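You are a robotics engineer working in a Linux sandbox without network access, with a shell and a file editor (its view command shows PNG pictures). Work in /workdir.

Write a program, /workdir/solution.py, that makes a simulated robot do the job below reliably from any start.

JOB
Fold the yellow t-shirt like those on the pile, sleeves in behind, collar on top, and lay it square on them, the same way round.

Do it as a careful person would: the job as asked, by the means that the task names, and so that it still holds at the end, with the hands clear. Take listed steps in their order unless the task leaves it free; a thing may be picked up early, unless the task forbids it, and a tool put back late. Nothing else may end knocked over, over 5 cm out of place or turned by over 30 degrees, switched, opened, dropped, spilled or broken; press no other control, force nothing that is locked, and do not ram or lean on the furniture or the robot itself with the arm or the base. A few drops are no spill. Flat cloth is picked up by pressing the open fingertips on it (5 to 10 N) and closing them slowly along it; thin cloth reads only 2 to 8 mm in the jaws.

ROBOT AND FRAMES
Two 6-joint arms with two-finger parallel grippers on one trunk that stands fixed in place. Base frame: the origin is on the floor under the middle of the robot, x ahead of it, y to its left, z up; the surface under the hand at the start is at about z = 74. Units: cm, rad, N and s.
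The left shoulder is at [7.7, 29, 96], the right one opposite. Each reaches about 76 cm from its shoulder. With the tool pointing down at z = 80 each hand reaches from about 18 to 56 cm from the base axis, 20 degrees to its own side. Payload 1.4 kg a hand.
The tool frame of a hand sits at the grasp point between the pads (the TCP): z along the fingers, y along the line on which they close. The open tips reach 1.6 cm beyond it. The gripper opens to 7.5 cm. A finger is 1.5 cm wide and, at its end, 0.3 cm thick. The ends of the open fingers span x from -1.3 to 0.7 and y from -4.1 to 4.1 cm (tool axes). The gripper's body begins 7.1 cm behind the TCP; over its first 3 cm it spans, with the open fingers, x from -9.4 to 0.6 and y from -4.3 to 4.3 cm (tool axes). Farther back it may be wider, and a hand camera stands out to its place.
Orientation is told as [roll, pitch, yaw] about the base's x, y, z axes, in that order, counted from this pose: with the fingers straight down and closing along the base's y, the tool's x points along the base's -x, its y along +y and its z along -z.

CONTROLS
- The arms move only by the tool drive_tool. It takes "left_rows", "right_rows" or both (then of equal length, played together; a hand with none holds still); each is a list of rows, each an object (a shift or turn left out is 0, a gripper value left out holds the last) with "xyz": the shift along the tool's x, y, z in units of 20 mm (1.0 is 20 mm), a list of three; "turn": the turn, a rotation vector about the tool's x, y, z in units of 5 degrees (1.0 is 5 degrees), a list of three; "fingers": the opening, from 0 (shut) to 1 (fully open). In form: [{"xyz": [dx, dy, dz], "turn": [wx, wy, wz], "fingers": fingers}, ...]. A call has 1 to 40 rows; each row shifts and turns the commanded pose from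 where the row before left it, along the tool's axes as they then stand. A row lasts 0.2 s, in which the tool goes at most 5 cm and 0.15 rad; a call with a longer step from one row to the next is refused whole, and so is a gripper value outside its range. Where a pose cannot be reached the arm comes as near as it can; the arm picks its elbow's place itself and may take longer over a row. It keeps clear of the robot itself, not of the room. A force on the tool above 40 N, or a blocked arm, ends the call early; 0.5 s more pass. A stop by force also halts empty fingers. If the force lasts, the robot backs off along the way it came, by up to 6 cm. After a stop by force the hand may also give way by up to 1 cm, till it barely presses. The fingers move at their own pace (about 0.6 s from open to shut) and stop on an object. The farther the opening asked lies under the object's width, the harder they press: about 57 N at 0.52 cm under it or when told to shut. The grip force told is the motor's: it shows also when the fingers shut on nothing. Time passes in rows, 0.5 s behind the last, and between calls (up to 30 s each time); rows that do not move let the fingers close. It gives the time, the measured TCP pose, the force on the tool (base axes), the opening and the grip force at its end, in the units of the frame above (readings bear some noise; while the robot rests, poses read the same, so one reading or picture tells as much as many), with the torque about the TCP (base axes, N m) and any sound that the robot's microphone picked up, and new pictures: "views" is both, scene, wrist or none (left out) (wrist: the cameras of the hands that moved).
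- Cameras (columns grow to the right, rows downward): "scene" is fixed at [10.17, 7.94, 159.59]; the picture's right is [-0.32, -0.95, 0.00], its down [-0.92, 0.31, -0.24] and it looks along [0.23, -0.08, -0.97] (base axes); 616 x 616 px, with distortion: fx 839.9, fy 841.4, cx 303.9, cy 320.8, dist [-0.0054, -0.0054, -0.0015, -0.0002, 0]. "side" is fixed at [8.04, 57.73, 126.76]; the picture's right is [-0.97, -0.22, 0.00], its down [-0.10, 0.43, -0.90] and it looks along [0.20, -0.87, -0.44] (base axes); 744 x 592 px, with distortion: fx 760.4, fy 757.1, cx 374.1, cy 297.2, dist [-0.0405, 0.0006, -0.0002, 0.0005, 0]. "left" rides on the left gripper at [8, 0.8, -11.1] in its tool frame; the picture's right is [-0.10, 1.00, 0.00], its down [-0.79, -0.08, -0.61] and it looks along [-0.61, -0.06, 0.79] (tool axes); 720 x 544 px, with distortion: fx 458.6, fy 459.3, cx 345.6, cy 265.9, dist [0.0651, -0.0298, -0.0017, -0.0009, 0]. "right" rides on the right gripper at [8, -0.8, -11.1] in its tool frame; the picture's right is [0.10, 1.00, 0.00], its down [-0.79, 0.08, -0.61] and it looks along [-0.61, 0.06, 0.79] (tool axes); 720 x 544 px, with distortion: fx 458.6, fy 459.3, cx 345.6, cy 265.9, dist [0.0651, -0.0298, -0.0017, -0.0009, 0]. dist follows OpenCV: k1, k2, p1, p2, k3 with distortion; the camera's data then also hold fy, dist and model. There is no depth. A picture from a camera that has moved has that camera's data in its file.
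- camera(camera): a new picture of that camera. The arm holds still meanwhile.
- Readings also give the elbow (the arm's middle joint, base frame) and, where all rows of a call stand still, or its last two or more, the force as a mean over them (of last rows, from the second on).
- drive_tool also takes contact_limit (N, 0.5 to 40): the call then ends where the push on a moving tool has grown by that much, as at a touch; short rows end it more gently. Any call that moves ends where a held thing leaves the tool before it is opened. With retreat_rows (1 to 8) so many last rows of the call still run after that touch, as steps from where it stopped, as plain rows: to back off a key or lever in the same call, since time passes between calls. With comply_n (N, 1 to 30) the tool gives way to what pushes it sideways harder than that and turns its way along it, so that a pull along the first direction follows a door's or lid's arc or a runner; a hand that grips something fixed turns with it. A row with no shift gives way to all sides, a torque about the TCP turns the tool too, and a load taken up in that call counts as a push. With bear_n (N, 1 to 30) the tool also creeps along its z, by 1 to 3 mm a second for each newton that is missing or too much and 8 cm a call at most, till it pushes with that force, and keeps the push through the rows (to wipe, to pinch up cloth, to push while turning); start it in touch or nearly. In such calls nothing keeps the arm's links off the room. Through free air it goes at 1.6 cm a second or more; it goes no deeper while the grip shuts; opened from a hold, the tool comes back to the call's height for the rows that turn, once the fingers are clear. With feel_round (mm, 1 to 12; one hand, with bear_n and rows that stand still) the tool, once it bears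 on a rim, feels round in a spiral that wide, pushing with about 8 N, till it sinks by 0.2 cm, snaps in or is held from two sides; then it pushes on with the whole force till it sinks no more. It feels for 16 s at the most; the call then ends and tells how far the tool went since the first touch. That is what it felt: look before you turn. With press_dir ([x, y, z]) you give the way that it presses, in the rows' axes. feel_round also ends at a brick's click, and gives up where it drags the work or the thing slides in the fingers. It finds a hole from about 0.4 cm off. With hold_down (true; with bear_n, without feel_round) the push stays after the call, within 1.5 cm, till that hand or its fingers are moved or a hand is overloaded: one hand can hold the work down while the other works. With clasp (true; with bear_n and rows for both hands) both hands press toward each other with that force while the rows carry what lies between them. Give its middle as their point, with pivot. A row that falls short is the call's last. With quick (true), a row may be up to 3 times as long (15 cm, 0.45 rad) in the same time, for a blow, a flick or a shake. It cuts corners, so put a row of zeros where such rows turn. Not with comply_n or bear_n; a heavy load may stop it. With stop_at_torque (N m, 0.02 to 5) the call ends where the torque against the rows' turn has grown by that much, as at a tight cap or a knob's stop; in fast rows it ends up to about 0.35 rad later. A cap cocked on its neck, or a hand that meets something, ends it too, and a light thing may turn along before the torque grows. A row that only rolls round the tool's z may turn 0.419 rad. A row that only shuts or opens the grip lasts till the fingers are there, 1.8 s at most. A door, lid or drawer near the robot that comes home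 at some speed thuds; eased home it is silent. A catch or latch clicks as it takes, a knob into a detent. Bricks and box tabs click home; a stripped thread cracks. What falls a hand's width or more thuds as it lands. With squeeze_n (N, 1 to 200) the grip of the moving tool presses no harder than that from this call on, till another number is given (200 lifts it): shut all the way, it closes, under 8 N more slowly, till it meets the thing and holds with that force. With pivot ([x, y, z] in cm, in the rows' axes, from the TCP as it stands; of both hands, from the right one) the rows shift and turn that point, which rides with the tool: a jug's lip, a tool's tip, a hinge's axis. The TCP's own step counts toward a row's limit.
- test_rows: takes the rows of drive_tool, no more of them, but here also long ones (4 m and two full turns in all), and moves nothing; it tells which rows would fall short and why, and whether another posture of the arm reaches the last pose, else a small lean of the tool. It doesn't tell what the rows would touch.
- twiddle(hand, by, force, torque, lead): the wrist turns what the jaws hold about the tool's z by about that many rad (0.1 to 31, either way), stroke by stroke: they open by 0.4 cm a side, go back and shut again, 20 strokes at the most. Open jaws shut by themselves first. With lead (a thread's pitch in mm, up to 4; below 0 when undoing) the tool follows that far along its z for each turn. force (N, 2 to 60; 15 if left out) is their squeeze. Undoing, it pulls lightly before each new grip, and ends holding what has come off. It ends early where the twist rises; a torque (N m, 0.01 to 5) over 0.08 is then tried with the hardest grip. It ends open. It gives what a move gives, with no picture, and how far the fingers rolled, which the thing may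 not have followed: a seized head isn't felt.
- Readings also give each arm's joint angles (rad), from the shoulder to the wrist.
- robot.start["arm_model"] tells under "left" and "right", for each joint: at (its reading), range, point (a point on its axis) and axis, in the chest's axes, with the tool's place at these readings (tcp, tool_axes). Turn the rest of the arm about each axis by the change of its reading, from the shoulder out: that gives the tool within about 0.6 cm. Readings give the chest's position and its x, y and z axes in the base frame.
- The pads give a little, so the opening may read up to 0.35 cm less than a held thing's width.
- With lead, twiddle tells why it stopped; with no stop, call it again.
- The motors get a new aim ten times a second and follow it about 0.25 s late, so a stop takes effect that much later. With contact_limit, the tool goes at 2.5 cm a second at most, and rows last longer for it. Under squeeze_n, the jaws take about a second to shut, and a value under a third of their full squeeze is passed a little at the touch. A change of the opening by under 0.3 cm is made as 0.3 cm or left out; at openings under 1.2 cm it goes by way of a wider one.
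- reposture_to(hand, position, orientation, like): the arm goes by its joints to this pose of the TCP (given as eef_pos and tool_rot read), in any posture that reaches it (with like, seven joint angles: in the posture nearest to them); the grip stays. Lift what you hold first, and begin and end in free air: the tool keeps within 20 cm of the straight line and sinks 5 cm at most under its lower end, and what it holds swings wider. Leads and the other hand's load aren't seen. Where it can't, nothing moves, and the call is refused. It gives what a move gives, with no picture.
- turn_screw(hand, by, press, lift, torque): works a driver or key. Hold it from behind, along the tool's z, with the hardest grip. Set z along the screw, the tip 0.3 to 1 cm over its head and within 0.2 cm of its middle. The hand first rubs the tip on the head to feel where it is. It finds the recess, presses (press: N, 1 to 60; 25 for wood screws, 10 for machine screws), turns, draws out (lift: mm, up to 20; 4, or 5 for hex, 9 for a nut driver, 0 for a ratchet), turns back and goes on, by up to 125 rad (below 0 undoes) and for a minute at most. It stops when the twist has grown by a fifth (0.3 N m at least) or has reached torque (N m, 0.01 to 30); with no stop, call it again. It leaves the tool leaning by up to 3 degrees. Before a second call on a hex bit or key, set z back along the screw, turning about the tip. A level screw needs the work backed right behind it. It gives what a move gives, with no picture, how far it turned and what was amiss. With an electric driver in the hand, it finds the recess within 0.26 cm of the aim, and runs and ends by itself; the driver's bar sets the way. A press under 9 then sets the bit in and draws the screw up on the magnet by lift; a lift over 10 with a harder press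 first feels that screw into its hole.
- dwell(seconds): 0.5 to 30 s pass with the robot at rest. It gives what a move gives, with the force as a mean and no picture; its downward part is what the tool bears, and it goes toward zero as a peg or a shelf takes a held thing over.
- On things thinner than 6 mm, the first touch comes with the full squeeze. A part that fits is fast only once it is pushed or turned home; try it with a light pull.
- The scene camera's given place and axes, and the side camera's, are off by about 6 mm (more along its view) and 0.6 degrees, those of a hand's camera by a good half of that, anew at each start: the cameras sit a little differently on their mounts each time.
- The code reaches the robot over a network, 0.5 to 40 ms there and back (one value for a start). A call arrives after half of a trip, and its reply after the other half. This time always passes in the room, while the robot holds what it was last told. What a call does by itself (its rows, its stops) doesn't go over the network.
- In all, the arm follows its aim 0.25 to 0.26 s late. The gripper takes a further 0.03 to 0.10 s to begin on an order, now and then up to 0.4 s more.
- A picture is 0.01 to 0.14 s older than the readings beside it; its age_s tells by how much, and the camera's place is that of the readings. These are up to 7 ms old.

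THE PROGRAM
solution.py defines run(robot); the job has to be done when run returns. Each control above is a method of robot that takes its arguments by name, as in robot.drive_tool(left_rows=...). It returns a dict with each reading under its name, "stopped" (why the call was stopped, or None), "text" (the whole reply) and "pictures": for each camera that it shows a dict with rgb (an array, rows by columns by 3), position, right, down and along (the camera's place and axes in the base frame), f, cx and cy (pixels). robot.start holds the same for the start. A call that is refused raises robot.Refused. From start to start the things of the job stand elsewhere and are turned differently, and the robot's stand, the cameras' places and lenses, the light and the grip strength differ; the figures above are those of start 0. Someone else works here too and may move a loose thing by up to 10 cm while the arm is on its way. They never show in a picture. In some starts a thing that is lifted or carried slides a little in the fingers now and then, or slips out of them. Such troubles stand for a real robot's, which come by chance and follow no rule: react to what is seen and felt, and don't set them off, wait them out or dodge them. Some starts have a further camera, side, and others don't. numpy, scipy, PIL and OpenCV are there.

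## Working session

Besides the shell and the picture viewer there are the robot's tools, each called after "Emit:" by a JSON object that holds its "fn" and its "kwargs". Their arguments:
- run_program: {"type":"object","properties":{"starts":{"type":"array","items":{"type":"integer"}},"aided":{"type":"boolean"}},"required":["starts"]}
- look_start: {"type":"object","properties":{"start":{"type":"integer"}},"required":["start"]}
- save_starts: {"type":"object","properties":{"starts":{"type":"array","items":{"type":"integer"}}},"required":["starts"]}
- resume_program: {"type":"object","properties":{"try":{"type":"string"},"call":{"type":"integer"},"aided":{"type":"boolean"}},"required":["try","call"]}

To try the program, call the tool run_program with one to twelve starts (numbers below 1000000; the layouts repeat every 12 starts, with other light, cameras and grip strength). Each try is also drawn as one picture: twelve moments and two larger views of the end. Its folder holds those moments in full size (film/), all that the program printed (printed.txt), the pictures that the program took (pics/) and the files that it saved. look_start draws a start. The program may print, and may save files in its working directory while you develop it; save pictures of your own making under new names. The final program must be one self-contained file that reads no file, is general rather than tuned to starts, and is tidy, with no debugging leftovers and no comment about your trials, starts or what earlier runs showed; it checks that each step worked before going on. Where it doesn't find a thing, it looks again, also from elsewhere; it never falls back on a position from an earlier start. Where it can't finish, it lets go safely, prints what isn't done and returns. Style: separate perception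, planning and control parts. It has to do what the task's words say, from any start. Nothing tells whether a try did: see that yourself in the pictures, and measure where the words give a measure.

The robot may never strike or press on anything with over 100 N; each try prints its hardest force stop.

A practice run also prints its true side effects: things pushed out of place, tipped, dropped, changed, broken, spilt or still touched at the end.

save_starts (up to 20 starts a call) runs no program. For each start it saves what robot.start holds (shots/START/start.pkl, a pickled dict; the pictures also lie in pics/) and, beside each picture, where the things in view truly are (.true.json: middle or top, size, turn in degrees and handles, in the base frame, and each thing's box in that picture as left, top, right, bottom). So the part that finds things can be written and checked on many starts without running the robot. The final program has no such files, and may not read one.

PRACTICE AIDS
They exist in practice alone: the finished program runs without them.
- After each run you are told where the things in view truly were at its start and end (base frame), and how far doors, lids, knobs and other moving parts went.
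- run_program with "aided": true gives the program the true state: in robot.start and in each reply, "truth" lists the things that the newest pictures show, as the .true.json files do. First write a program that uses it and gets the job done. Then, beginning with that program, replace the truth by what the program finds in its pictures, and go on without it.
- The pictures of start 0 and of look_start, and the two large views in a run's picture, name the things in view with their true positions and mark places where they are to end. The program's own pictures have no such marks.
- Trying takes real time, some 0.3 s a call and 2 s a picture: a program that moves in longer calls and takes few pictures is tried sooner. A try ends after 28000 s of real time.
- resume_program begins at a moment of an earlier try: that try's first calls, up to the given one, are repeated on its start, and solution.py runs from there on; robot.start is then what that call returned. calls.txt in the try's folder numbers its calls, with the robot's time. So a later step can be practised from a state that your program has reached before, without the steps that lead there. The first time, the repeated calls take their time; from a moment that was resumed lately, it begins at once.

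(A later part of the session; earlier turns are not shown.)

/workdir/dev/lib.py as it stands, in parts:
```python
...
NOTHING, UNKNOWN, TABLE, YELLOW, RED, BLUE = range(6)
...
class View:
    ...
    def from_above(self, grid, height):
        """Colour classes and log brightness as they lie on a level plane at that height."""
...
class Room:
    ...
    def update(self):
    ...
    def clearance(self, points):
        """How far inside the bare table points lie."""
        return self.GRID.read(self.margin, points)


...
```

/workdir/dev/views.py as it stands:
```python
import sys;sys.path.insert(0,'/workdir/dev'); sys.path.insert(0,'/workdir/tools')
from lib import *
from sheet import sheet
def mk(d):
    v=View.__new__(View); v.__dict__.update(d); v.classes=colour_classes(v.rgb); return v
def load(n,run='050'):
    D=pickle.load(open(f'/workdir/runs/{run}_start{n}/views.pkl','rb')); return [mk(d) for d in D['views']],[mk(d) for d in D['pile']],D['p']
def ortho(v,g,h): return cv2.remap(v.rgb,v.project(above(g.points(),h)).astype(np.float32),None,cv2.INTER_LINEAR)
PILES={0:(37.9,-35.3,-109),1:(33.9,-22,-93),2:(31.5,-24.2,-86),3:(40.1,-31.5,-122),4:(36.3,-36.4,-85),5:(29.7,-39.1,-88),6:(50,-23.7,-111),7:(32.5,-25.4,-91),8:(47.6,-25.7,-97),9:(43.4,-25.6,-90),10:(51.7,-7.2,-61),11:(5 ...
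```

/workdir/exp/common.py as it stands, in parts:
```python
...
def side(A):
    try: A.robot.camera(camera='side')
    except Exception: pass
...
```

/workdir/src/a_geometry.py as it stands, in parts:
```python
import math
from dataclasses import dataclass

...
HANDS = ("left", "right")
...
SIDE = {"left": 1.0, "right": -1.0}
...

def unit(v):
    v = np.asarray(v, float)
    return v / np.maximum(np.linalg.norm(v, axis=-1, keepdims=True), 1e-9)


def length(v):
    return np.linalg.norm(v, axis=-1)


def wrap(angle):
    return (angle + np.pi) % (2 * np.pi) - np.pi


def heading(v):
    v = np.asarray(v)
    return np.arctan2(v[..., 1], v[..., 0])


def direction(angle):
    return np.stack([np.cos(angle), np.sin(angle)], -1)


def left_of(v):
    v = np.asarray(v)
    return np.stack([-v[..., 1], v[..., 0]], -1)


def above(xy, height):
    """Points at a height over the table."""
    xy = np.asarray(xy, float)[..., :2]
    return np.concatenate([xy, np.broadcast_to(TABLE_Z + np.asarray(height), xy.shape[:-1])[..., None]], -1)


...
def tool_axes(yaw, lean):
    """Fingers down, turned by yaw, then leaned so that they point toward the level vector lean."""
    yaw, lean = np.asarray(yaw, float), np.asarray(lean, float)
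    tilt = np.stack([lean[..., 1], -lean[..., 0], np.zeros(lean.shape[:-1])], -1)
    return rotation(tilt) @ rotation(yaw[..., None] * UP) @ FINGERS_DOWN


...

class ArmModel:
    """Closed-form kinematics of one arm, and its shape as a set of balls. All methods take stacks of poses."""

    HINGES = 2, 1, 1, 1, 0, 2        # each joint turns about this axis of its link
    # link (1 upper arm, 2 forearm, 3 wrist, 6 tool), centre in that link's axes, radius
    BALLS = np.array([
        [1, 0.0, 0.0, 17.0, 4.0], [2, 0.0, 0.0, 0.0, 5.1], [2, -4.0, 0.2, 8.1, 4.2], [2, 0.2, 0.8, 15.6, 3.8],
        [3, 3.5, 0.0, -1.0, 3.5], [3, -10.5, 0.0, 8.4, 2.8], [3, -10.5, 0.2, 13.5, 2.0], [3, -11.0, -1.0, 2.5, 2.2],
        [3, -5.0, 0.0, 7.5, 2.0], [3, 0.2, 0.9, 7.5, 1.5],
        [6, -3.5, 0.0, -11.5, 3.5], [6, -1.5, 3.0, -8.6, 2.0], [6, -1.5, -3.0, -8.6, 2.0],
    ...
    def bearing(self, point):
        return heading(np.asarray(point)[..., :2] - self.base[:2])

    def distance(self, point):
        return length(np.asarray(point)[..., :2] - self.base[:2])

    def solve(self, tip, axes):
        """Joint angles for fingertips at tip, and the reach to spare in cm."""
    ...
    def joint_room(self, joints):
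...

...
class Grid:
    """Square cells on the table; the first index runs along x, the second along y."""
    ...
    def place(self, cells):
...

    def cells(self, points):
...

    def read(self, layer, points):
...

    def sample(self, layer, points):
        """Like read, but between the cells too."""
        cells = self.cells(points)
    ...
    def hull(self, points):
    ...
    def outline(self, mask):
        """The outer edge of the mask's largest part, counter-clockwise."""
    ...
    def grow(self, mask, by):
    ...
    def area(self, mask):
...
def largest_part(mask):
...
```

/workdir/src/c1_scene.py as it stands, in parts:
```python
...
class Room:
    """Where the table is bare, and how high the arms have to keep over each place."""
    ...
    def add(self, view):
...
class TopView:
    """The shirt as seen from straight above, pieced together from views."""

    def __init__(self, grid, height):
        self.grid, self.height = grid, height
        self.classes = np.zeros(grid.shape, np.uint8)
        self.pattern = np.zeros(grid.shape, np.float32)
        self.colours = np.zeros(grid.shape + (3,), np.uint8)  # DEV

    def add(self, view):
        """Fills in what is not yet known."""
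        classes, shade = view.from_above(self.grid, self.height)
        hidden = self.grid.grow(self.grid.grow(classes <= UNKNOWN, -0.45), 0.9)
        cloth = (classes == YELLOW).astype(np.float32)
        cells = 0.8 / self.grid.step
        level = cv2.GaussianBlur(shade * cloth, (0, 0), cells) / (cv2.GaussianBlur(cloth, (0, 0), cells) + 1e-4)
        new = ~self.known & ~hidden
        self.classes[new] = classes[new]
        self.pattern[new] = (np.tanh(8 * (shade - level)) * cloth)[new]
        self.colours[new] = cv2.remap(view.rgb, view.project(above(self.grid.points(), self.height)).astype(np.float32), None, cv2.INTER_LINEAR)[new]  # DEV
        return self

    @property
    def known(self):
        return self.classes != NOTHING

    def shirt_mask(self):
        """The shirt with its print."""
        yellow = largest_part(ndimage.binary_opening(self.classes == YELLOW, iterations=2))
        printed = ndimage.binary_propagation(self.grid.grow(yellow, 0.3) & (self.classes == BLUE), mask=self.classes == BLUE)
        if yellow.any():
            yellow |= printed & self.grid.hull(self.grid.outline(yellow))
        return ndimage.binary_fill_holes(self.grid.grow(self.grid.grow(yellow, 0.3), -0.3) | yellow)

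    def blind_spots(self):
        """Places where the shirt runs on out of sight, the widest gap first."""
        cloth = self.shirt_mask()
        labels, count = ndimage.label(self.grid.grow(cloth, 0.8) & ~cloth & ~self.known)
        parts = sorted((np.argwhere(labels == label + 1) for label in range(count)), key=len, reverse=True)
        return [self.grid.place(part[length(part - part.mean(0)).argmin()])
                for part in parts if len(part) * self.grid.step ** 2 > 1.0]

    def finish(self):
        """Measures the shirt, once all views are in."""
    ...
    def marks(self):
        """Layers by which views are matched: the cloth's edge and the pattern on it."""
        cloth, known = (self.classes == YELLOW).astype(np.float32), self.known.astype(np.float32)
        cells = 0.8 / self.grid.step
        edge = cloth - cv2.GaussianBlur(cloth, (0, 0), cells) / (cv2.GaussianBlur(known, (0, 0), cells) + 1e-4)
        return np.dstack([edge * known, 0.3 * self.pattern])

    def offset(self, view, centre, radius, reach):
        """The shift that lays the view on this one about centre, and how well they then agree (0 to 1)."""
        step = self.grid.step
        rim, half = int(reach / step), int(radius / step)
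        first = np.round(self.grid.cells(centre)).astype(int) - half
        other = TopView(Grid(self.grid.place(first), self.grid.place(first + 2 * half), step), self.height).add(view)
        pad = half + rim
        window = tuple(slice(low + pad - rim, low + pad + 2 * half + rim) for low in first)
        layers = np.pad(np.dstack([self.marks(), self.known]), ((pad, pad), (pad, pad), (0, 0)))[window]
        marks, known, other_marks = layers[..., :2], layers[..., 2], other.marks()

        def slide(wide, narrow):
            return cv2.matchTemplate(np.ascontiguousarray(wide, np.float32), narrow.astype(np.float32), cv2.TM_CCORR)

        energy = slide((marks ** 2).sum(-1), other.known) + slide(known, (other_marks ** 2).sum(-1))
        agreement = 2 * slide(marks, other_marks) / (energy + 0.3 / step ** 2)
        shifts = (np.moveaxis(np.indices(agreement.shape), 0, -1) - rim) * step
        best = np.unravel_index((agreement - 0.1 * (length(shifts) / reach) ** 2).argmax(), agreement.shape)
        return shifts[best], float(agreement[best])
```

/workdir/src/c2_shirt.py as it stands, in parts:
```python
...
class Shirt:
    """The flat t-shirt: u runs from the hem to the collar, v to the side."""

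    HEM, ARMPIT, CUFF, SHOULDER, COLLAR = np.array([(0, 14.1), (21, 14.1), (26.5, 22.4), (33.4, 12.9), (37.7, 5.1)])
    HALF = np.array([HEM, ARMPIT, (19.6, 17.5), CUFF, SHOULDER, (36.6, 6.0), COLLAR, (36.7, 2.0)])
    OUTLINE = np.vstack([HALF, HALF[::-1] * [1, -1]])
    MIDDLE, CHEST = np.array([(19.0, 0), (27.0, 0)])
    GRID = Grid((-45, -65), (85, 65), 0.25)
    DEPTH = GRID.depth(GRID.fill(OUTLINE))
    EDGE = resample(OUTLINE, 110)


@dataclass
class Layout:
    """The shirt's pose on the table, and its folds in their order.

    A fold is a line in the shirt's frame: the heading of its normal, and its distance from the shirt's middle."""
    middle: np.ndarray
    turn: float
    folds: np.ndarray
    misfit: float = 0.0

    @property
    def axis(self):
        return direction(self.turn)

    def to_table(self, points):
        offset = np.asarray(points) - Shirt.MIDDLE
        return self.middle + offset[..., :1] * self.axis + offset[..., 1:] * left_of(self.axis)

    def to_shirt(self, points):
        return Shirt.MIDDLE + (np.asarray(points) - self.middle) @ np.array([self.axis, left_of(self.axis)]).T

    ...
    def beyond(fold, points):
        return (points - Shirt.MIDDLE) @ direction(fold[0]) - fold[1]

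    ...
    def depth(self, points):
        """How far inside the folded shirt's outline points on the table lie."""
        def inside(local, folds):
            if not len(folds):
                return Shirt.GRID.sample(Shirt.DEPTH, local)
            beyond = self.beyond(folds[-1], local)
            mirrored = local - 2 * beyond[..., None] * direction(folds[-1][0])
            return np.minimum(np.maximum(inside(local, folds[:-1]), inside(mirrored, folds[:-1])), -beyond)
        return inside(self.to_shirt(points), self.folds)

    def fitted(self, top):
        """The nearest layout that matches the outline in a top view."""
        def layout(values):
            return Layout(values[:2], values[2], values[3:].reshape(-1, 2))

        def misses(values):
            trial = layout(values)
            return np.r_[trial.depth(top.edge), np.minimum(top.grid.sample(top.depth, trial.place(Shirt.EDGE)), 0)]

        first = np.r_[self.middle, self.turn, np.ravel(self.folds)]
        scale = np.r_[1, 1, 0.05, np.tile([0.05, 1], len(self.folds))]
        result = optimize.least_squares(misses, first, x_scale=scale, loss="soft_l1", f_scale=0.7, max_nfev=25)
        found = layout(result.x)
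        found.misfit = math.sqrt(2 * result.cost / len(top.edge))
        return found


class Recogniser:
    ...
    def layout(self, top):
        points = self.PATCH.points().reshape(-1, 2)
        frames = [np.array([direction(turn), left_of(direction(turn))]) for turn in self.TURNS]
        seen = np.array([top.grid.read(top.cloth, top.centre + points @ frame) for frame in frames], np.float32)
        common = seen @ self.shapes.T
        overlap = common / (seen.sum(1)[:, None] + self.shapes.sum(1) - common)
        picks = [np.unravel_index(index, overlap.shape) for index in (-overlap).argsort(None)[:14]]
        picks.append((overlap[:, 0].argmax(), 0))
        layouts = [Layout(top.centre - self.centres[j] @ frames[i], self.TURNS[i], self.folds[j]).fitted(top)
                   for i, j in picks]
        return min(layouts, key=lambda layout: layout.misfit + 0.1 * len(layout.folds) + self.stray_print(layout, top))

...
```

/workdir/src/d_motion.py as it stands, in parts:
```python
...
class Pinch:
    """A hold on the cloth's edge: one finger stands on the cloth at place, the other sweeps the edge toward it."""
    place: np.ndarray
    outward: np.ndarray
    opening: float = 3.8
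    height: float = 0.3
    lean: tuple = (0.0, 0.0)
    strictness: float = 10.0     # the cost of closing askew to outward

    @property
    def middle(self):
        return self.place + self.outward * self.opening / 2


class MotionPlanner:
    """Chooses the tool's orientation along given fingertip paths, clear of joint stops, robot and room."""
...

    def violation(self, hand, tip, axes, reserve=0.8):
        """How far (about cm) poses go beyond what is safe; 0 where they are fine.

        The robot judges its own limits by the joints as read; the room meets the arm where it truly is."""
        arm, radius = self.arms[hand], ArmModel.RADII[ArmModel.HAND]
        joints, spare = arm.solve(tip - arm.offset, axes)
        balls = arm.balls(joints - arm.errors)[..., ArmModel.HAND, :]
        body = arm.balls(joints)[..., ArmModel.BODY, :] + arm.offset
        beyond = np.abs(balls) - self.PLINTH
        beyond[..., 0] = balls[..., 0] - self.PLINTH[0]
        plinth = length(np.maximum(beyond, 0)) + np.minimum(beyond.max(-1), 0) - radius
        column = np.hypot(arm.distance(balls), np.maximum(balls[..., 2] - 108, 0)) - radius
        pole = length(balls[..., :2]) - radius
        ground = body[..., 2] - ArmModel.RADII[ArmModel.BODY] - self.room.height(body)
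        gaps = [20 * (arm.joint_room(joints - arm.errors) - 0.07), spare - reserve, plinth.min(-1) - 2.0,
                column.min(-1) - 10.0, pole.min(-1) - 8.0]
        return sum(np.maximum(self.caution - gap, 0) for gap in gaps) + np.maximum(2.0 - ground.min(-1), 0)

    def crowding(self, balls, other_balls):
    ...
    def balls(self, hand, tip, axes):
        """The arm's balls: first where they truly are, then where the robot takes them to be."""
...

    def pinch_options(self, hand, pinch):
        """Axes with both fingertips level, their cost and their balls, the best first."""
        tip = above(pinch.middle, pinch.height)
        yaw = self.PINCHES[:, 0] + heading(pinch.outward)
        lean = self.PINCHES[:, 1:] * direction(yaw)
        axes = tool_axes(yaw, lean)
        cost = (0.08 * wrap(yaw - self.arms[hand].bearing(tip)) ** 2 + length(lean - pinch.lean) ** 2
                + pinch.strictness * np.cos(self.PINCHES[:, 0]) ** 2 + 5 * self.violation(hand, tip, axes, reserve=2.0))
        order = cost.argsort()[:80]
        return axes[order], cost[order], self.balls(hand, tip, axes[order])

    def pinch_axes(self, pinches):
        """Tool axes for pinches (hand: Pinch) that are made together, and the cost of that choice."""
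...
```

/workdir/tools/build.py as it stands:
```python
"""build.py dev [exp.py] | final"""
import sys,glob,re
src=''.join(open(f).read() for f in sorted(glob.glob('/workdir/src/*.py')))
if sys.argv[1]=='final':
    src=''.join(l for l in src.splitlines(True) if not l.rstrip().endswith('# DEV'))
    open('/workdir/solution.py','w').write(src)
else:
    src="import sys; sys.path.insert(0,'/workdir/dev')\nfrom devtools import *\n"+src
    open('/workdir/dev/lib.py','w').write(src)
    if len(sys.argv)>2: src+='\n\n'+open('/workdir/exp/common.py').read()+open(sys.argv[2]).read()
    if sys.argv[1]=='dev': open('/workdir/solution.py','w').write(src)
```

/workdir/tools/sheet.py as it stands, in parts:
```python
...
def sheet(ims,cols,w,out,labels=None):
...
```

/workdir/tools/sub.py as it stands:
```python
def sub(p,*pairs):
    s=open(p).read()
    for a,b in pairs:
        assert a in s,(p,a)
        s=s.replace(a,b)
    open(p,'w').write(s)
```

View /workdir/v/a.jpg

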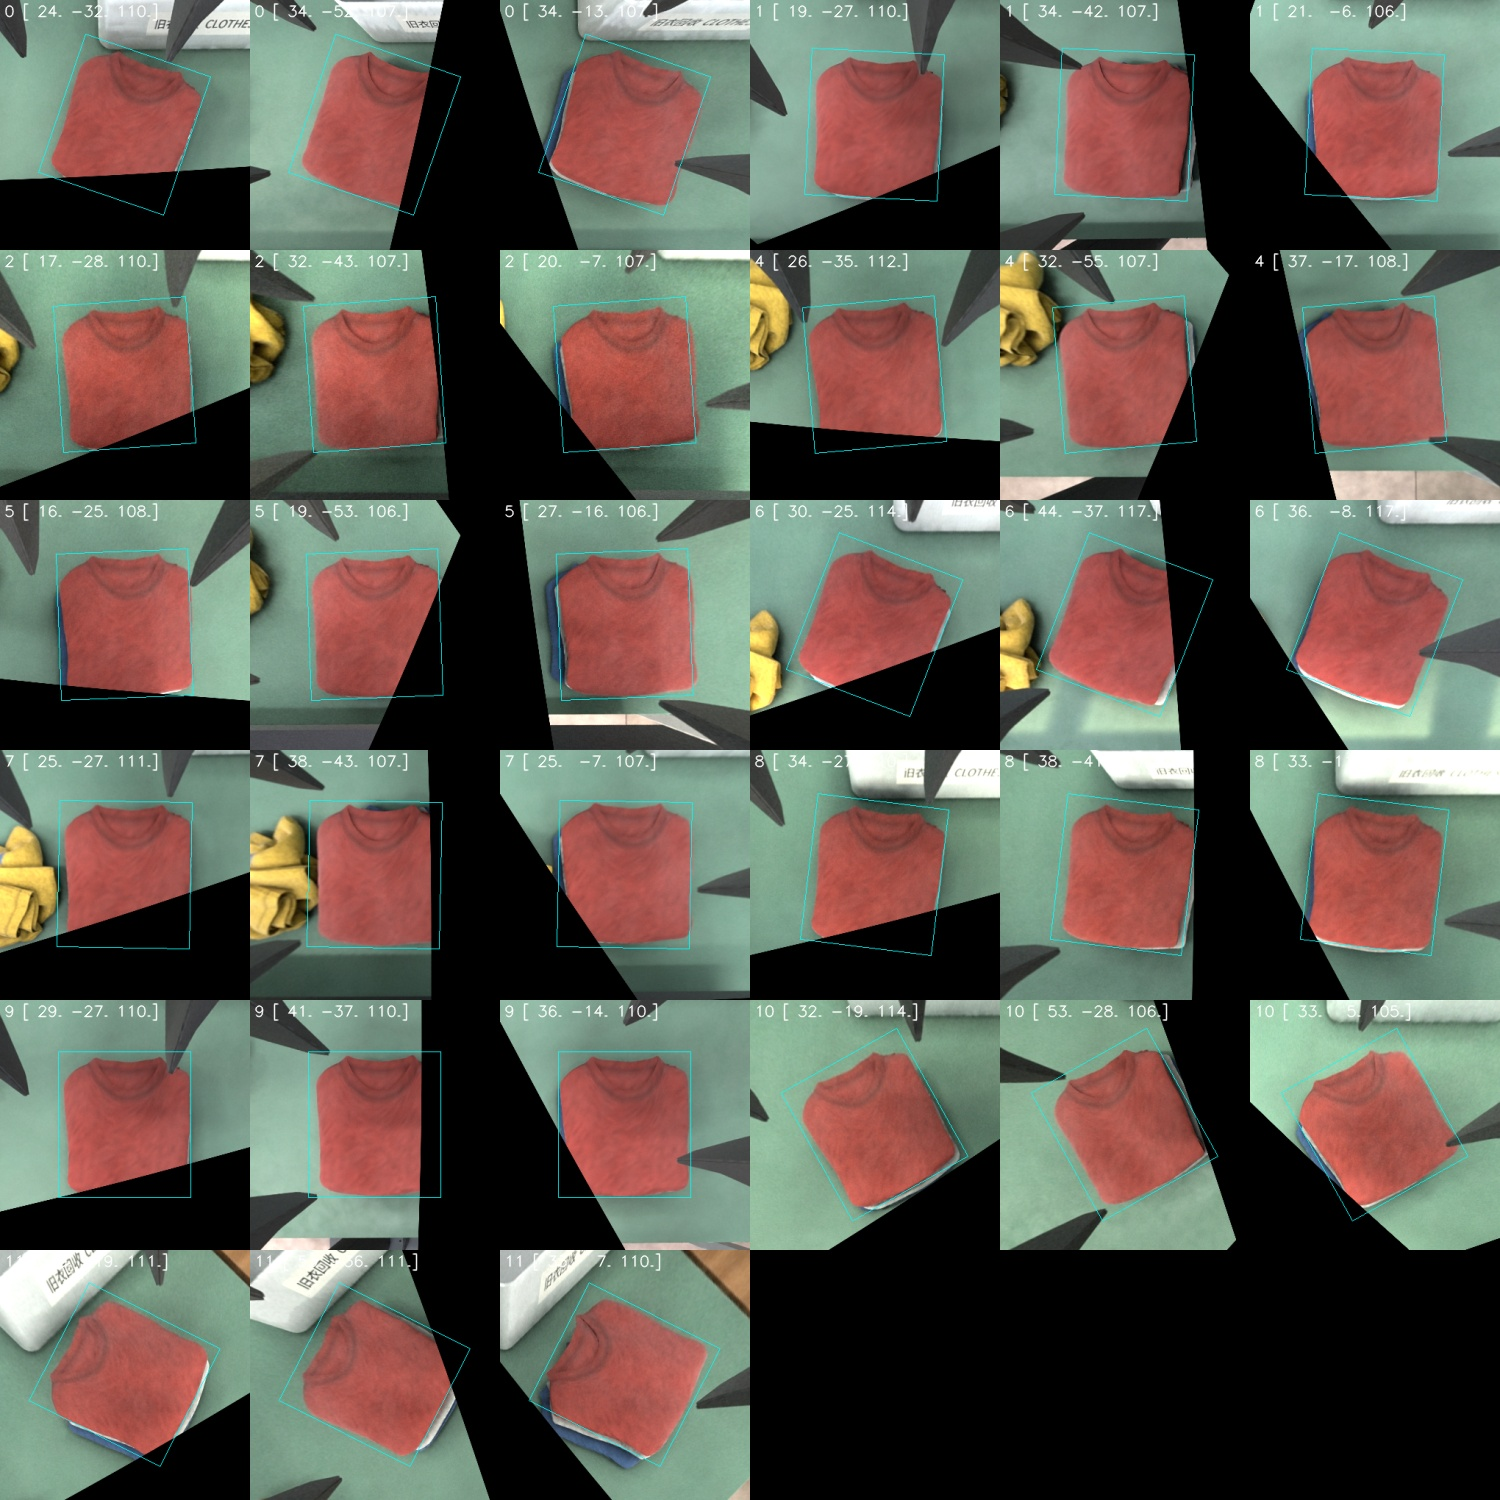

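```bash
cd /workdir; cp -r src /tmp/src_old; python3 - <<'E'
import sys; sys.path.insert(0,'tools')
from sub import sub
sub('src/a_geometry.py',('''class ArmModel:
''','''@dataclass
class Frame:
    """An origin and a heading on the table (or stacks of them): points lie so far ahead, so far to the left."""
    origin: np.ndarray
    turn: float

    @property
    def axis(self):
        return direction(self.turn)

    def to_table(self, points):
        points = np.asarray(points, float)
        return self.origin + points[..., :1] * self.axis + points[..., 1:2] * left_of(self.axis)

    def to_local(self, points):
        return (np.asarray(points) - self.origin) @ np.array([self.axis, left_of(self.axis)]).T


class ArmModel:
'''))
sub('src/c2_shirt.py',
('''    """The flat t-shirt: u runs from the hem to the collar, v to the side."""

    HEM, ARMPIT, CUFF, SHOULDER, COLLAR = np.array([(0, 14.1), (21, 14.1), (26.5, 22.4), (33.4, 12.9), (37.7, 5.1)])
    HALF = np.array([HEM, ARMPIT, (19.6, 17.5), CUFF, SHOULDER, (36.6, 6.0), COLLAR, (36.7, 2.0)])
    OUTLINE = np.vstack([HALF, HALF[::-1] * [1, -1]])
    MIDDLE, CHEST = np.array([(19.0, 0), (27.0, 0)])
    GRID = Grid((-45, -65), (85, 65), 0.25)
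''','''    """The flat t-shirt, from its middle: so far toward the collar, so far to the side."""

    HEM, ARMPIT, CUFF, SHOULDER, COLLAR = np.array([(-19, 14.1), (2, 14.1), (7.5, 22.4), (14.4, 12.9), (18.7, 5.1)])
    HALF = np.array([HEM, ARMPIT, (0.6, 17.5), CUFF, SHOULDER, (17.6, 6.0), COLLAR, (17.7, 2.0)])
    OUTLINE = np.vstack([HALF, HALF[::-1] * [1, -1]])
    CHEST = np.array([8.0, 0.0])       # where the print is
    GRID = Grid.around((0, 0), 65, 0.25)
'''),
('class Layout:','class Layout(Frame):'),
('''    middle: np.ndarray
    turn: float
    folds''','''    folds'''),
('''    @property
    def axis(self):
        return direction(self.turn)

    def to_table(self, points):
        offset = np.asarray(points) - Shirt.MIDDLE
        return self.middle + offset[..., :1] * self.axis + offset[..., 1:] * left_of(self.axis)

    def to_shirt(self, points):
        return Shirt.MIDDLE + (np.asarray(points) - self.middle) @ np.array([self.axis, left_of(self.axis)]).T

''',''),
('(points - Shirt.MIDDLE) @','points @'),('self.to_shirt(points)','self.to_local(points)'),('np.r_[self.middle,','np.r_[self.origin,'))
E
cat > src/c3_pile.py <<'E'


# ======================================================================================
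# Perception: folded shirts
# ======================================================================================

@dataclass
class Packet(Frame):
    """The rectangle round a folded shirt, headed from its middle to its collar; height is that of its outline."""
    size: np.ndarray
    height: float
    filled: float = 1.0      # the share of the rectangle that the cloth covers

    @classmethod
    def around(cls, top, turn):
        """The tightest rectangle round the cloth, headed about that way."""
        def box(angle):
            frame = Frame(top.centre, angle)
            low, high = np.percentile(frame.to_local(top.edge), [3, 97], axis=0)
            return cls(frame.to_table((low + high) / 2), angle, high - low, top.height, top.area / np.prod(high - low))
        return max(map(box, turn + np.radians(np.arange(-45, 45))), key=lambda packet: packet.filled)

    def corners(self, margin=0.0):
        return self.to_table((self.size / 2 + margin) * np.array([(1, 1), (1, -1), (-1, -1), (-1, 1)]))


def find_patch(views, colour, height, allowed):
    """Roughly where most views show that colour, among the allowed cells of the room; None where they do not."""
    grid, votes = Room.GRID, 0
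    for view in views:
        steep = unit(view.position - above(grid.points(), height))[..., 2] > 0.4
        votes = votes + (ndimage.binary_opening(view.from_above(grid, height)[0] == colour) & steep & allowed)
    patch = largest_part(votes > 0.25 * votes.max())
    return grid.place(np.argwhere(patch).mean(0)) if grid.area(patch) > 30 else None


def top_of_stack(views, colour, near):
    """The top view of a folded shirt at an unknown height: that at which views from several sides agree."""
    coarse = Grid.around(near, 22, 0.3)

    def discord(height):
        classes = np.array([view.from_above(coarse, height)[0] for view in views])
        cloth, bare = (classes == colour).any(0), ((classes != colour) & (classes > UNKNOWN)).any(0)
        return (cloth & bare).sum() / (cloth.sum() + 1)

    heights = np.arange(1.0, 14.0, 0.5)
    top = TopView(Grid.around(near, 24, 0.15), heights[np.argmin([discord(height) for height in heights])], colour)
    for view in views:
        top.add(view)
    return top.finish()


def collar_evidence(top, packet):
    """How much darker than the rest the seams make the place where that packet would have its collar."""
    local = packet.to_local(top.points)
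    inner = top.grid.read(top.depth, top.points) > 1.0
    neck = length(local - [packet.size[0] / 2 - 1, 0]) < 5.5
    seams = np.minimum(top.grid.read(top.pattern, top.points), 0) ** 2
    return seams[inner & neck].mean() / (seams[inner & ~neck].mean() + 1e-6)


def pile_in(top):
    """The pile's top shirt, headed to its collar."""
    square = Packet.around(top, 0.0)
    return max((Packet.around(top, square.turn + quarter * np.pi / 2) for quarter in range(4)),
               key=lambda packet: collar_evidence(top, packet))
E
python3 - <<'E'
import sys; sys.path.insert(0,'/workdir/tools')
from sub import sub
sub('/workdir/src/c1_scene.py',
('''    """The shirt as seen from straight above, pieced together from views."""

    def __init__(self, grid, height):
        self.grid, self.height = grid, height
''','''    """A shirt as seen from straight above, pieced together from views."""

    def __init__(self, grid, height, colour=YELLOW):
        self.grid, self.height, self.colour = grid, height, colour
'''),
('cloth = (classes == YELLOW).astype(np.float32)','cloth = (classes == self.colour).astype(np.float32)'),
('''        yellow = largest_part(ndimage.binary_opening(self.classes == YELLOW, iterations=2))
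        printed = ndimage.binary_propagation(self.grid.grow(yellow, 0.3) & (self.classes == BLUE), mask=self.classes == BLUE)
        if yellow.any():
            yellow |= printed & self.grid.hull(self.grid.outline(yellow))
        return ndimage.binary_fill_holes(self.grid.grow(self.grid.grow(yellow, 0.3), -0.3) | yellow)
''','''        cloth, blue = largest_part(ndimage.binary_opening(self.classes == self.colour, iterations=2)), self.classes == BLUE
        if cloth.any():
            printed = ndimage.binary_propagation(self.grid.grow(cloth, 0.3) & blue, mask=blue)
            cloth |= printed & self.grid.hull(self.grid.outline(cloth))
        return ndimage.binary_fill_holes(self.grid.grow(self.grid.grow(cloth, 0.3), -0.3) | cloth)
'''),
('(self.classes == YELLOW).astype(np.float32), self.known','(self.classes == self.colour).astype(np.float32), self.known'),
('step), self.height).add(view)','step), self.height, self.colour).add(view)'))
E
python3 tools/build.py lib
cat > /tmp/d.py <<'E'
import sys;sys.path.insert(0,'/workdir/dev')
from views import *
for n in (0,1,2,4,5,6,7,8,9,10,11):
    V,P,p=load(n); x,y,t=PILES[n]; t0=time.time()
    top=top_of_stack(P,RED,p); k=pile_in(top); F=Frame(np.array([x,y]),np.radians(t+90))
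    print(n,top.height,F.to_local(k.origin),np.degrees(wrap(k.turn-F.turn)).round(1),k.size,round(k.filled,2),np.array([collar_evidence(top,Packet.around(top,k.turn+q*np.pi/2)) for q in range(4)]),len(top.blind_spots()),round(time.time()-t0,1))
E
python3 /tmp/d.py
```

```text
0 5.5 [-0.5 -0.5] 2.0 [18.3 16.7] 0.95 [5.3 0.6 0.6 0.4] 0 1.5
1 5.0 [-0.6 -0.5] 2.0 [18.7 17. ] 0.94 [5.3 0.6 0.5 0.6] 0 1.3
2 5.5 [-0.8 -0.6] 0.0 [18.5 16.9] 0.94 [3.8 0.6 0.9 0.7] 0 1.4
4 5.5 [-0.4 -0.3] 2.0 [18.5 16.9] 0.94 [5.8 0.6 0.6 0.4] 1 1.3
5 5.0 [-0.2 -0.4] 0.0 [19.  17.8] 0.94 [3.9 0.7 0.9 0.5] 0 1.1
6 4.5 [-0.1 -0. ] 1.0 [19.2 17.1] 0.94 [4.  0.6 0.7 0.6] 1 1.2
7 5.0 [-0.2 -0.6] 2.0 [18.9 17.1] 0.95 [6.1 0.5 0.5 0.5] 0 1.3
8 4.5 [-0.3 -0.5] 1.0 [18.9 17.1] 0.94 [5.3 0.6 0.7 0.5] 0 1.5
9 4.5 [-0.2 -0.4] 2.0 [19.1 17.3] 0.94 [5.1 0.5 0.7 0.6] 1 1.4
10 5.0 [-0.6 -0.1] 0.0 [18.1 16.5] 0.94 [2.9 0.8 0.8 0.7] 0 1.6
11 5.0 [-0.5  0.2] 1.0 [18.6 17.1] 0.94 [2.7 1.  0.8 0.6] 0 1.3
```

```bash
cd /workdir; python3 - <<'E'
import sys; sys.path.insert(0,'/workdir/tools')
from sub import sub
sub('src/a_geometry.py',('''def unit(v):''','''class Missed(Trouble):
    """A pinch took no hold; the shirt lies as it lay."""


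def unit(v):'''))
sub('src/d_motion.py',
('''    lean: tuple = (0.0, 0.0)
    strictness: float = 10.0     # the cost of closing askew to outward
''','''    strictness: float = 10.0     # the cost of closing askew to outward
    twist: float = 0.0           # how far the wrist will have to turn while it holds
'''),
('''    def violation(self, hand, tip, axes, reserve=0.8):
''','''    def strain(self, hand, joints, spare, reserve):
        """How far (about cm) an arm comes too near its joints' stops and its full reach."""
        gaps = 20 * (self.arms[hand].joint_room(joints) - 0.07), spare - reserve
        return sum(np.maximum(self.caution - gap, 0) for gap in gaps)

    def violation(self, hand, tip, axes, reserve=0.8):
'''),
('''        gaps = [20 * (arm.joint_room(joints - arm.errors) - 0.07), spare - reserve, plinth.min(-1) - 2.0,
                column.min(-1) - 10.0, pole.min(-1) - 8.0]
        return sum(np.maximum(self.caution - gap, 0) for gap in gaps) + np.maximum(2.0 - ground.min(-1), 0)
''','''        gaps = plinth.min(-1) - 2.0, column.min(-1) - 10.0, pole.min(-1) - 8.0
        return (self.strain(hand, joints - arm.errors, spare, reserve) + np.maximum(2.0 - ground.min(-1), 0)
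                + sum(np.maximum(self.caution - gap, 0) for gap in gaps))
'''),
('''    def pinch_options(self, hand, pinch):
        """Axes with both fingertips level, their cost and their balls, the best first."""
        tip = above(pinch.middle, pinch.height)
        yaw = self.PINCHES[:, 0] + heading(pinch.outward)
        lean = self.PINCHES[:, 1:] * direction(yaw)
        axes = tool_axes(yaw, lean)
        cost = (0.08 * wrap(yaw - self.arms[hand].bearing(tip)) ** 2 + length(lean - pinch.lean) ** 2
                + pinch.strictness * np.cos(self.PINCHES[:, 0]) ** 2 + 5 * self.violation(hand, tip, axes, reserve=2.0))
        order''','''    def pinch_postures(self, hand, pinch):
        """Axes with both fingertips level, and how awkward each is."""
        turn, lean = self.PINCHES.T
        yaw = turn + heading(pinch.outward)
        roll = wrap(yaw - self.arms[hand].bearing(pinch.middle))
        cost = (0.04 * roll ** 2 + 0.04 * (roll + pinch.twist) ** 2 + 4 * np.maximum(np.abs(roll + pinch.twist) - 1.8, 0) ** 2
                + lean ** 2 + pinch.strictness * np.cos(turn) ** 2)
        return tool_axes(yaw, lean[:, None] * direction(yaw)), cost

    def pinch_options(self, hand, pinch):
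        """The best axes for a pinch, their cost and their balls."""
        tip = above(pinch.middle, pinch.height)
        axes, cost = self.pinch_postures(hand, pinch)
        cost += 5 * self.violation(hand, tip, axes, reserve=2.0)
        order'''))
sub('src/c2_shirt.py',('''    def fitted(self, top):''','''    def exposed(self, point):
        """Whether that point of the shirt is clear of the parts that a fold brings over or under it."""
        depths = [Shirt.GRID.sample(Shirt.DEPTH, point - 2 * self.beyond(fold, point) * direction(fold[0]))
                  for fold in self.folds if abs(self.beyond(fold, point)) > 4]
        return all(depth < -1 for depth in depths)

    def flat_at(self, point):
        return self.exposed(point) and all(self.beyond(fold, point) < -4 for fold in self.folds)

    def fitted(self, top):'''))
sub('src/c3_pile.py',('''    filled: float = 1.0      # the share of the rectangle that the cloth covers
''','''    filled: float = 1.0      # the share of the rectangle that the cloth covers
    stray: float = 0.0       # how far cloth sticks out of it
'''),('''            low, high = np.percentile(frame.to_local(top.edge), [3, 97], axis=0)
            return cls(frame.to_table((low + high) / 2), angle, high - low, top.height, top.area / np.prod(high - low))
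''','''            edge = frame.to_local(top.edge)
            low, high = np.percentile(edge, [3, 97], axis=0)
            return cls(frame.to_table((low + high) / 2), angle, high - low, top.height,
                       top.area / np.prod(high - low), np.maximum(edge - high, low - edge).max())
'''))
E
cat > src/e_tasks.py <<'E'


# ======================================================================================
# Planning: where to take the shirt
# ======================================================================================

FLAP_LINE = 8.6      # the shirt's sides are folded in this far from its middle
AWKWARD = 4.0        # pinches that cost more are not tried


def tip_pinch(top, toward):
    """A pinch of the cloth's farthest point that way."""
    tip = top.outline[(top.outline @ toward).argmax()]
    outward = unit(tip - top.points[length(top.points - tip) < 3.5].mean(0))
    return Pinch(tip - 3.2 * outward, outward, 4.2, 1.0, strictness=3.0)


def edge_at(top, point, outward):
    """Where a line through point leaves the cloth."""
    line = point + np.arange(-5, 5, 0.1)[:, None] * outward
    inside = top.grid.sample(top.depth, line) > 0
    return line[np.flatnonzero(inside)[-1]] if inside.any() else point


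def edge_pinch(top, frame, point, outward, bite, **options):
    """A pinch of the edge near point; point and outward are given in that frame."""
    outward = frame.to_table(outward) - frame.origin
    return Pinch(edge_at(top, frame.to_table(point), outward) - bite * outward, outward, bite + 1.3, **options)


def corner_pinch(top, layout, corner, inward, bite=2.2):
    """A pinch of that corner of a shirt that may be folded over."""
    expected = layout.place(corner)
    outward = unit(layout.place(corner + 0.5 * inward) - layout.place(corner + 1.5 * inward))
    away = length(top.outline - expected)
    near = away < max(5.0, away.min() + 1)
    tip = top.outline[near][(top.outline[near] @ outward - 0.15 * away[near]).argmax()]
    return Pinch(tip - bite * outward, outward, bite + 1.3, strictness=3.0)


@dataclass
class Grasp:
    """Pinches (hand: Pinch) that are made together; collar is +1 where it lies to the hands' left, -1 to their right."""
    pinches: dict
    collar: float = 1.0
    cost: float = 0.0

    @property
    def gap(self):
        return length(self.pinches["left"].place - self.pinches["right"].place) if len(self.pinches) > 1 else 0.0

    @property
    def frame(self):
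        """From between the hands, headed so that the left one is on the left."""
        places = [self.pinches[hand].place for hand in HANDS if hand in self.pinches]
        return Frame(np.mean(places, 0), heading(places[0] - places[-1]) - np.pi / 2)


class Grasps:
    """Chooses pinches and the hands that make them."""

    def __init__(self, planner):
        self.planner = planner

    def rated(self, pinches, collar=1.0, square_up=False):
        """With square_up the hands will turn till they are side by side."""
        grasp = Grasp(pinches, collar)
        if square_up:
            grasp.pinches = {hand: replace(pinch, twist=-wrap(grasp.frame.turn)) for hand, pinch in pinches.items()}
        grasp.cost = self.planner.pinch_axes(grasp.pinches)[1]
        return grasp

    def either_way(self, first, second, square_up=False):
        """Second is the pinch nearer to the collar."""
        return cheapest([self.rated({"left": second, "right": first}, 1.0, square_up),
                         self.rated({"left": first, "right": second}, -1.0, square_up)])

    def tip(self, top, away_from, hand_costs):
        """One hand at a point of the bundle that lies far from that place."""
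        pinches = [tip_pinch(top, toward) for toward in direction(np.radians(np.arange(0, 360, 30)))]
        pinches.sort(key=lambda pinch: -length(pinch.place - away_from))
        options = []
        for pinch in pinches:
            for hand in HANDS:
                options.append(self.rated({hand: pinch}))
                options[-1].cost += hand_costs[hand] + 0.5 * (length(pinches[0].place - away_from) - length(pinch.place - away_from))
            if cheapest(options).cost < 2.0 + min(hand_costs.values()):
                break
        return cheapest(options)

    def ends(self, top, axis):
        return self.either_way(tip_pinch(top, -axis), tip_pinch(top, axis), square_up=True)

    def side_corners(self, top, layout):
        """A corner of the hem and the cuff on its side: hung by these, the shirt opens."""
        return cheapest([self.either_way(corner_pinch(top, layout, Shirt.HEM * mirror, unit([1, -1]) * mirror),
                                         corner_pinch(top, layout, Shirt.CUFF * mirror, unit([-0.16, -1]) * mirror), True)
                         for mirror in np.array([(1, 1), (1, -1)])
                         if layout.exposed(Shirt.HEM * mirror) and layout.exposed(Shirt.CUFF * mirror)])

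    def flap_line(self, top, layout):
        """The hem and a shoulder of the flat shirt, where its side is to fold; that side is ahead of the hands."""
        options = []
        for side in (1, -1):
            hem, shoulder = np.array([(Shirt.HEM[0], side * (FLAP_LINE + 1.3)), (15.6, side * (FLAP_LINE + 1.3))])
            if layout.flat_at(hem) and layout.flat_at(shoulder):
                pinches = edge_pinch(top, layout, hem, (-1, 0), 2.5), edge_pinch(top, layout, shoulder, (1, 0), 2.5)
                options.append(self.rated(dict(zip(HANDS, pinches[::side])), -side, square_up=True))
        return cheapest(options)

    def free_side(self, top, layout, side):
        """The side's edge at the hem and at the cuff."""
        return self.either_way(edge_pinch(top, layout, (-17.0, 14.0 * side), (0, side), 2.0),
                               edge_pinch(top, layout, (4.5, 20.0 * side), (0, side), 2.0))

    def strip_ends(self, top, strip, goal):
        """The middles of the hem and the collar, by which the strip is drawn to goal."""
        options = []
        for collar in (1, -1):
            pinches = {}
            for hand in HANDS:
                end = collar * SIDE[hand]
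                pinch = edge_pinch(top, strip, (end * strip.size[0] / 2, 0), (end, 0), 2.5)
                bearings = self.planner.arms[hand].bearing([pinch.place, goal.to_table(strip.to_local(pinch.place))])
                pinches[hand] = replace(pinch, twist=wrap(goal.turn - strip.turn) + bearings[0] - bearings[1])
            options.append(self.rated(pinches, collar))
        return cheapest(options)

    def end_corners(self, top, packet, inset, bite, **options):
        """Both corners of the end where the collar is."""
        return self.either_way(*(edge_pinch(top, packet, (packet.size[0] / 2 - 1.5, side * (packet.size[1] / 2 - inset)),
                                            (1, 0), bite, **options) for side in (1, -1)))


def cheapest(options):
    return min(options, key=lambda option: option.cost, default=Grasp({}, cost=np.inf))


# ======================================================================================
# Planning: where to lay the shirt
# ======================================================================================

@dataclass
class Lay:
    """A way to lay hanging cloth down along a lane, drawing it toward the lane's origin."""
    path: tuple          # of the hands: so far ahead, so high
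    cover: tuple         # two opposite corners of where the cloth comes to lie, with its collar to the left
    next_pinches: tuple  # the two that follow: so far ahead, so far left, and the heading along which they close
    turns: tuple = tuple(range(-60, 61, 10))


BY_ONE_TIP = Lay(((44, 46), (3, 4), (0, 1.5)), ((-3, -10), (42, 10)), ((-1, 0, 0), (39, 0, 0)), tuple(range(-90, 91, 10)))
BY_BOTH_ENDS = Lay(((29, 36), (32, 35), (3, 4), (0, 1.2)), ((-3, -26), (28, 26)), ((24, -12, -0.6), (24, 12, 0.6)))
BY_CORNERS = Lay(((35, 44), (38, 43), (3, 4), (0, 1.2)), ((-3, -17), (35, 26)), ((21, -14, 1.57), (21, 20, 1.57)))
BY_FLAP_LINE = Lay(((31, 37), (33, 32), (6, 3.5), (0, 2.0)), ((-5, -20), (29, 21)), ((19, -16, 0), (25, 6, 0)))


class Sites:
    """Finds places where the shirt lies on bare table and the hands reach what they take next."""

    RADII = np.arange(12.0, 92.0, 2.0)
    CLOSINGS = np.radians(np.arange(0, 180, 15))
    HEIGHTS = np.arange(1.0, 50.0, 4.0)
    NEAREST = 24.5       # low hands have to stay this far ahead of the robot

    def __init__(self, planner):
        self.planner, self.room = planner, planner.room
        arm = planner.arms["left"]
        places = arm.base[:2] + self.RADII[:, None] * [1, 0]

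        def least(tips, axes, cost):
            return (cost + 5 * planner.strain("left", *arm.solve(tips[..., None, :], axes), 2.5)).min(-1)

        self.pinch_costs = np.array([least(above(places, 0.5), *planner.pinch_postures("left", Pinch(places[0], outward, 0)))
                                     for outward in direction(self.CLOSINGS)])
        leans = np.radians(np.arange(-30, 95, 5))
        axes = tool_axes(0 * leans, leans[:, None] * [1, 0])
        self.carry_costs = np.array([least(above(places, height), axes, 0.15 * leans ** 2) for height in self.HEIGHTS])

    def reach_cost(self, hand, places, height=0.5, closing=None):
        """The cost of having a hand there, or of a pinch there that closes along that heading."""
        arm = self.planner.arms[hand]
        if closing is None:
            table, row = self.carry_costs, np.full(places.shape[:-1], np.abs(self.HEIGHTS - height).argmin())
        else:
            table, row = self.pinch_costs, np.round((closing - arm.bearing(places)) / self.CLOSINGS[1]) % len(self.CLOSINGS)
        column = np.interp(arm.distance(places), self.RADII, np.arange(len(self.RADII)))
        return ndimage.map_coordinates(table, [row, column], order=1) + 2 * np.maximum(self.NEAREST - places[..., 0], 0)

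    def pair_cost(self, frames, pinches):
        """The cost of two pinches (so far ahead, so far left, closing) in each of the frames."""
        pinches = np.asarray(pinches, float)
        places, closings = frames.to_table(pinches), frames.turn + pinches[:, 2]
        left, right = (self.reach_cost(hand, places, closing=closings) for hand in HANDS)
        line = places[:, 0] - places[:, 1]
        crowding = 3 * np.maximum(np.abs(unit(line)[:, 0]) - length(line) / 50 + 0.1, 0)
        return np.where(line[:, 1] > 0, left[:, 0] + right[:, 1], left[:, 1] + right[:, 0]) + crowding

    def cover_cost(self, frames, corners):
        """The cost of covering a rectangle in each of the frames."""
        points = np.stack(np.meshgrid(*np.linspace(*corners, 6).T), -1).reshape(-1, 2)
        return 0.05 * (np.maximum(2.0 - self.room.clearance(frames.to_table(points)), 0) ** 2).sum(-1)

    @staticmethod
    def frames(grid, turns):
        origins = grid.points().reshape(-1, 1, 2)
        return Frame(np.tile(origins, (len(turns), 1, 1)), np.repeat(np.radians(turns), len(origins))[:, None])

    def lane(self, lay, hands, gap, collar=1.0):
        """The best lane for that lay, and its cost."""
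        lanes = self.frames(Grid((24, -30), (52, 50), 2.0), lay.turns)
        cost = (self.cover_cost(lanes, np.array(lay.cover) * [1, collar])
                + self.pair_cost(lanes, np.array(lay.next_pinches) * [1, collar, collar]) + 0.3 * lanes.turn[:, 0] ** 2)
        for hand in hands:
            for ahead, height in lay.path[1::2] + lay.path[:1]:
                cost += self.reach_cost(hand, lanes.to_table([(ahead, SIDE[hand] * gap / 2)])[:, 0], height)
        best = cost.argmin()
        return Frame(lanes.origin[best, 0], lanes.turn[best, 0]), cost[best]

    def halving_cost(self, frame, size):
        """The cost of pinching a strip's shoulders there, and the packet's corners after it."""
        total = 0.0
        for end in (1, -1):
            outward = end * frame.axis
            pinches = {hand: Pinch(frame.to_table((end * (size[0] / 2 - 4), -SIDE[hand] * (size[1] / 2 - 2.4))), outward, 4.8)
                       for hand in HANDS}
            total += self.planner.pinch_axes(pinches)[1]
        return total

    def halving_site(self, strip):
        """Where the strip is best folded in half, with its collar toward the robot; and the cost."""
        frames = self.frames(Grid((36, -20), (56, 40), 1.5), range(130, 231, 10))
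        along, across = strip.size / 2 - [1.5, 2.4]
        cost = self.cover_cost(frames, (-strip.size / 2 - [3, 0], strip.size / 2))
        for ahead in (along, -along - 2):
            cost += self.pair_cost(frames, [(ahead, across, 0), (ahead, -across, 0)])
        cost += 0.2 * np.abs(wrap(frames.turn[:, 0] - strip.turn))
        sites = [(Frame(frames.origin[i, 0], frames.turn[i, 0]), cost[i]) for i in cost.argsort()[:24:3]]
        sites = [(site, rough, self.halving_cost(site, strip.size)) for site, rough in sites]
        site, _, exact = min(sites, key=lambda entry: entry[1] + entry[2])
        return site, exact
E
sed -i 's/^from dataclasses import dataclass/from dataclasses import dataclass, replace/' src/a_geometry.py
python3 tools/build.py lib
cat > dev/sites.py <<'E'
import sys;sys.path.insert(0,'/workdir/dev')
from views import *
def make(n):
    S=pickle.load(open(f'/workdir/shots/{n}/start.pkl','rb')); M={h:ArmModel(S,h) for h in HANDS}; room=Room()
    room.seen=pickle.load(open(f'/workdir/runs/{"019" if n==3 else "050"}_start{n}/state.pkl','rb'))['seen']; x,y,t=PILES[n]
    room.pile=Packet(np.array([x,y]),np.radians(t+90),np.array([19,17.]),6); room.update(); return MotionPlanner(M,room)
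if __name__=='__main__':
  T=[];L=[]
  for n in range(12):
    pl=make(n); t0=time.time(); S=Sites(pl); o=f'{n:2d} '; g=pl.room.GRID
    im=cv2.resize(np.dstack([(pl.room.heights-74)*3,(pl.room.margin>0)*90,pl.room.margin*0]).clip(0,255).astype(np.uint8),None,fx=3,fy=3,interpolation=0)
    def box(f,c,col):
        (a,b),(c,d)=c; cv2.polylines(im,[(g.cells(f.to_table([(a,b),(c,b),(c,d),(a,d)]))[:,::-1]*3).astype(np.int32)],True,col)
    for name,lay,H,gap,c,col in (('Al',BY_ONE_TIP,['left'],0,1,(255,255,255)),('Ar',BY_ONE_TIP,['right'],0,1,None),('B',BY_BOTH_ENDS,HANDS,46,1,(255,255,0)),('C+',BY_CORNERS,HANDS,28,1,None),('C-',BY_CORNERS,HANDS,28,-1,None),('D+',BY_FLAP_LINE,HANDS,31,1,(0,255,255)),('D-',BY_FLAP_LINE,HANDS,31,-1,(0,128,255))):
        f,k=S.lane(lay,H,gap,c); o+=f'{name}({f.origin[0]:.0f},{f.origin[1]:.0f},{np.degrees(f.turn):.0f}){k:.1f} '
        if col: box(f,np.array(lay.cover)*[1,c],col)
    for t in (100,260):
        f,k=S.halving_site(Packet(np.array([40,10.]),np.radians(t),np.array([37.5,17.3]),1)); o+=f'F({f.origin[0]:.0f},{f.origin[1]:.0f},{np.degrees(f.turn):.0f}){k:.1f} '; box(f,((-19,-9),(19,9)),(255,0,255))
    print(o,round(time.time()-t0,1)); T.append(im[::-1,::-1][:330,40:460].copy()); L.append(str(n))
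  sheet(T,4,420,'/workdir/v/a.jpg',L)
E
python3 dev/sites.py
```

```text
 0 Al(30,-12,60)0.6 Ar(26,22,-60)0.5 B(26,4,0)0.5 C+(26,0,0)0.9 C-(26,6,0)0.9 D+(26,4,0)0.6 D-(26,0,0)0.7 F(42,-0,180)3.1 F(42,-0,180)3.1  3.6
 1 Al(28,6,50)0.6 Ar(28,30,-60)0.6 B(26,16,0)0.7 C+(26,8,0)1.0 C-(26,16,0)1.1 D+(26,10,0)0.7 D-(30,16,-20)0.9 F(42,-0,180)4.3 F(42,-0,180)4.3  3.5
 2 Al(26,34,-60)0.6 Ar(26,20,-50)0.6 B(26,14,0)0.6 C+(26,6,0)1.0 C-(26,14,0)1.0 D+(26,10,0)0.7 D-(30,14,-20)0.9 F(42,-0,180)3.4 F(42,-0,180)3.4  3.4
 3 Al(34,-10,60)0.6 Ar(32,22,-60)0.6 B(26,12,0)0.6 C+(26,0,0)0.9 C-(26,10,0)1.0 D+(28,4,0)0.8 D-(28,4,0)1.1 F(42,-0,180)3.1 F(42,-0,180)3.1  3.5
 4 Al(32,-10,60)0.6 Ar(32,20,-60)0.6 B(30,8,-10)0.7 C+(26,-6,0)0.9 C-(26,2,0)0.9 D+(28,-2,0)0.9 D-(28,-2,0)0.8 F(42,-0,180)3.2 F(42,-0,180)3.2  3.3
 5 Al(28,-14,60)0.6 Ar(28,22,-60)0.5 B(26,0,0)0.4 C+(26,0,0)0.9 C-(26,0,0)0.9 D+(26,4,0)0.6 D-(26,-4,0)0.6 F(42,-0,180)3.1 F(42,-0,180)3.1  2.4
 6 Al(38,-2,70)0.7 Ar(38,34,-80)0.9 B(30,16,0)1.1 C+(30,6,0)1.3 C-(30,16,0)1.4 D+(32,14,0)1.3 D-(34,14,-10)2.0 F(46,24,140)7.7 F(46,24,140)7.7  2.4
 7 Al(26,32,-60)0.6 Ar(26,28,-60)0.6 B(26,14,0)0.6 C+(26,4,0)0.9 C-(26,14,0)1.0 D+(26,8,0)0.7 D-(30,14,-20)0.9 F(42,-0,180)3.4 F(42,-0,180)3.4  3.0
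 8 Al(34,-4,60)0.7 Ar(32,30,-70)0.7 B(26,14,0)0.6 C+(26,4,0)1.0 C-(26,14,0)1.0 D+(28,8,0)0.8 D-(28,8,0)1.3 F(42,7,180)5.3 F(44,20,160)7.0  2.5
 9 Al(40,-8,70)0.7 Ar(38,30,-70)0.8 B(32,12,0)1.1 C+(32,4,0)1.3 C-(32,12,0)1.4 D+(32,14,0)1.8 D-(34,12,-10)2.3 F(46,22,140)7.7 F(46,22,140)7.7  2.2
10 Al(42,10,80)1.1 Ar(38,34,-50)7.7 B(34,30,-10)7.7 C+(34,20,-10)5.5 C-(34,-2,0)13.5 D+(36,32,-10)4.7 D-(48,38,-60)5.7 F(46,19,140)15.0 F(46,19,140)15.0  3.3
11 Al(26,2,50)0.6 Ar(26,36,-70)0.7 B(26,30,0)1.5 C+(26,22,0)1.5 C-(34,36,-40)1.8 D+(28,30,-10)1.3 D-(30,26,-20)1.5 F(44,25,140)11.4 F(44,24,140)11.2  3.0
```

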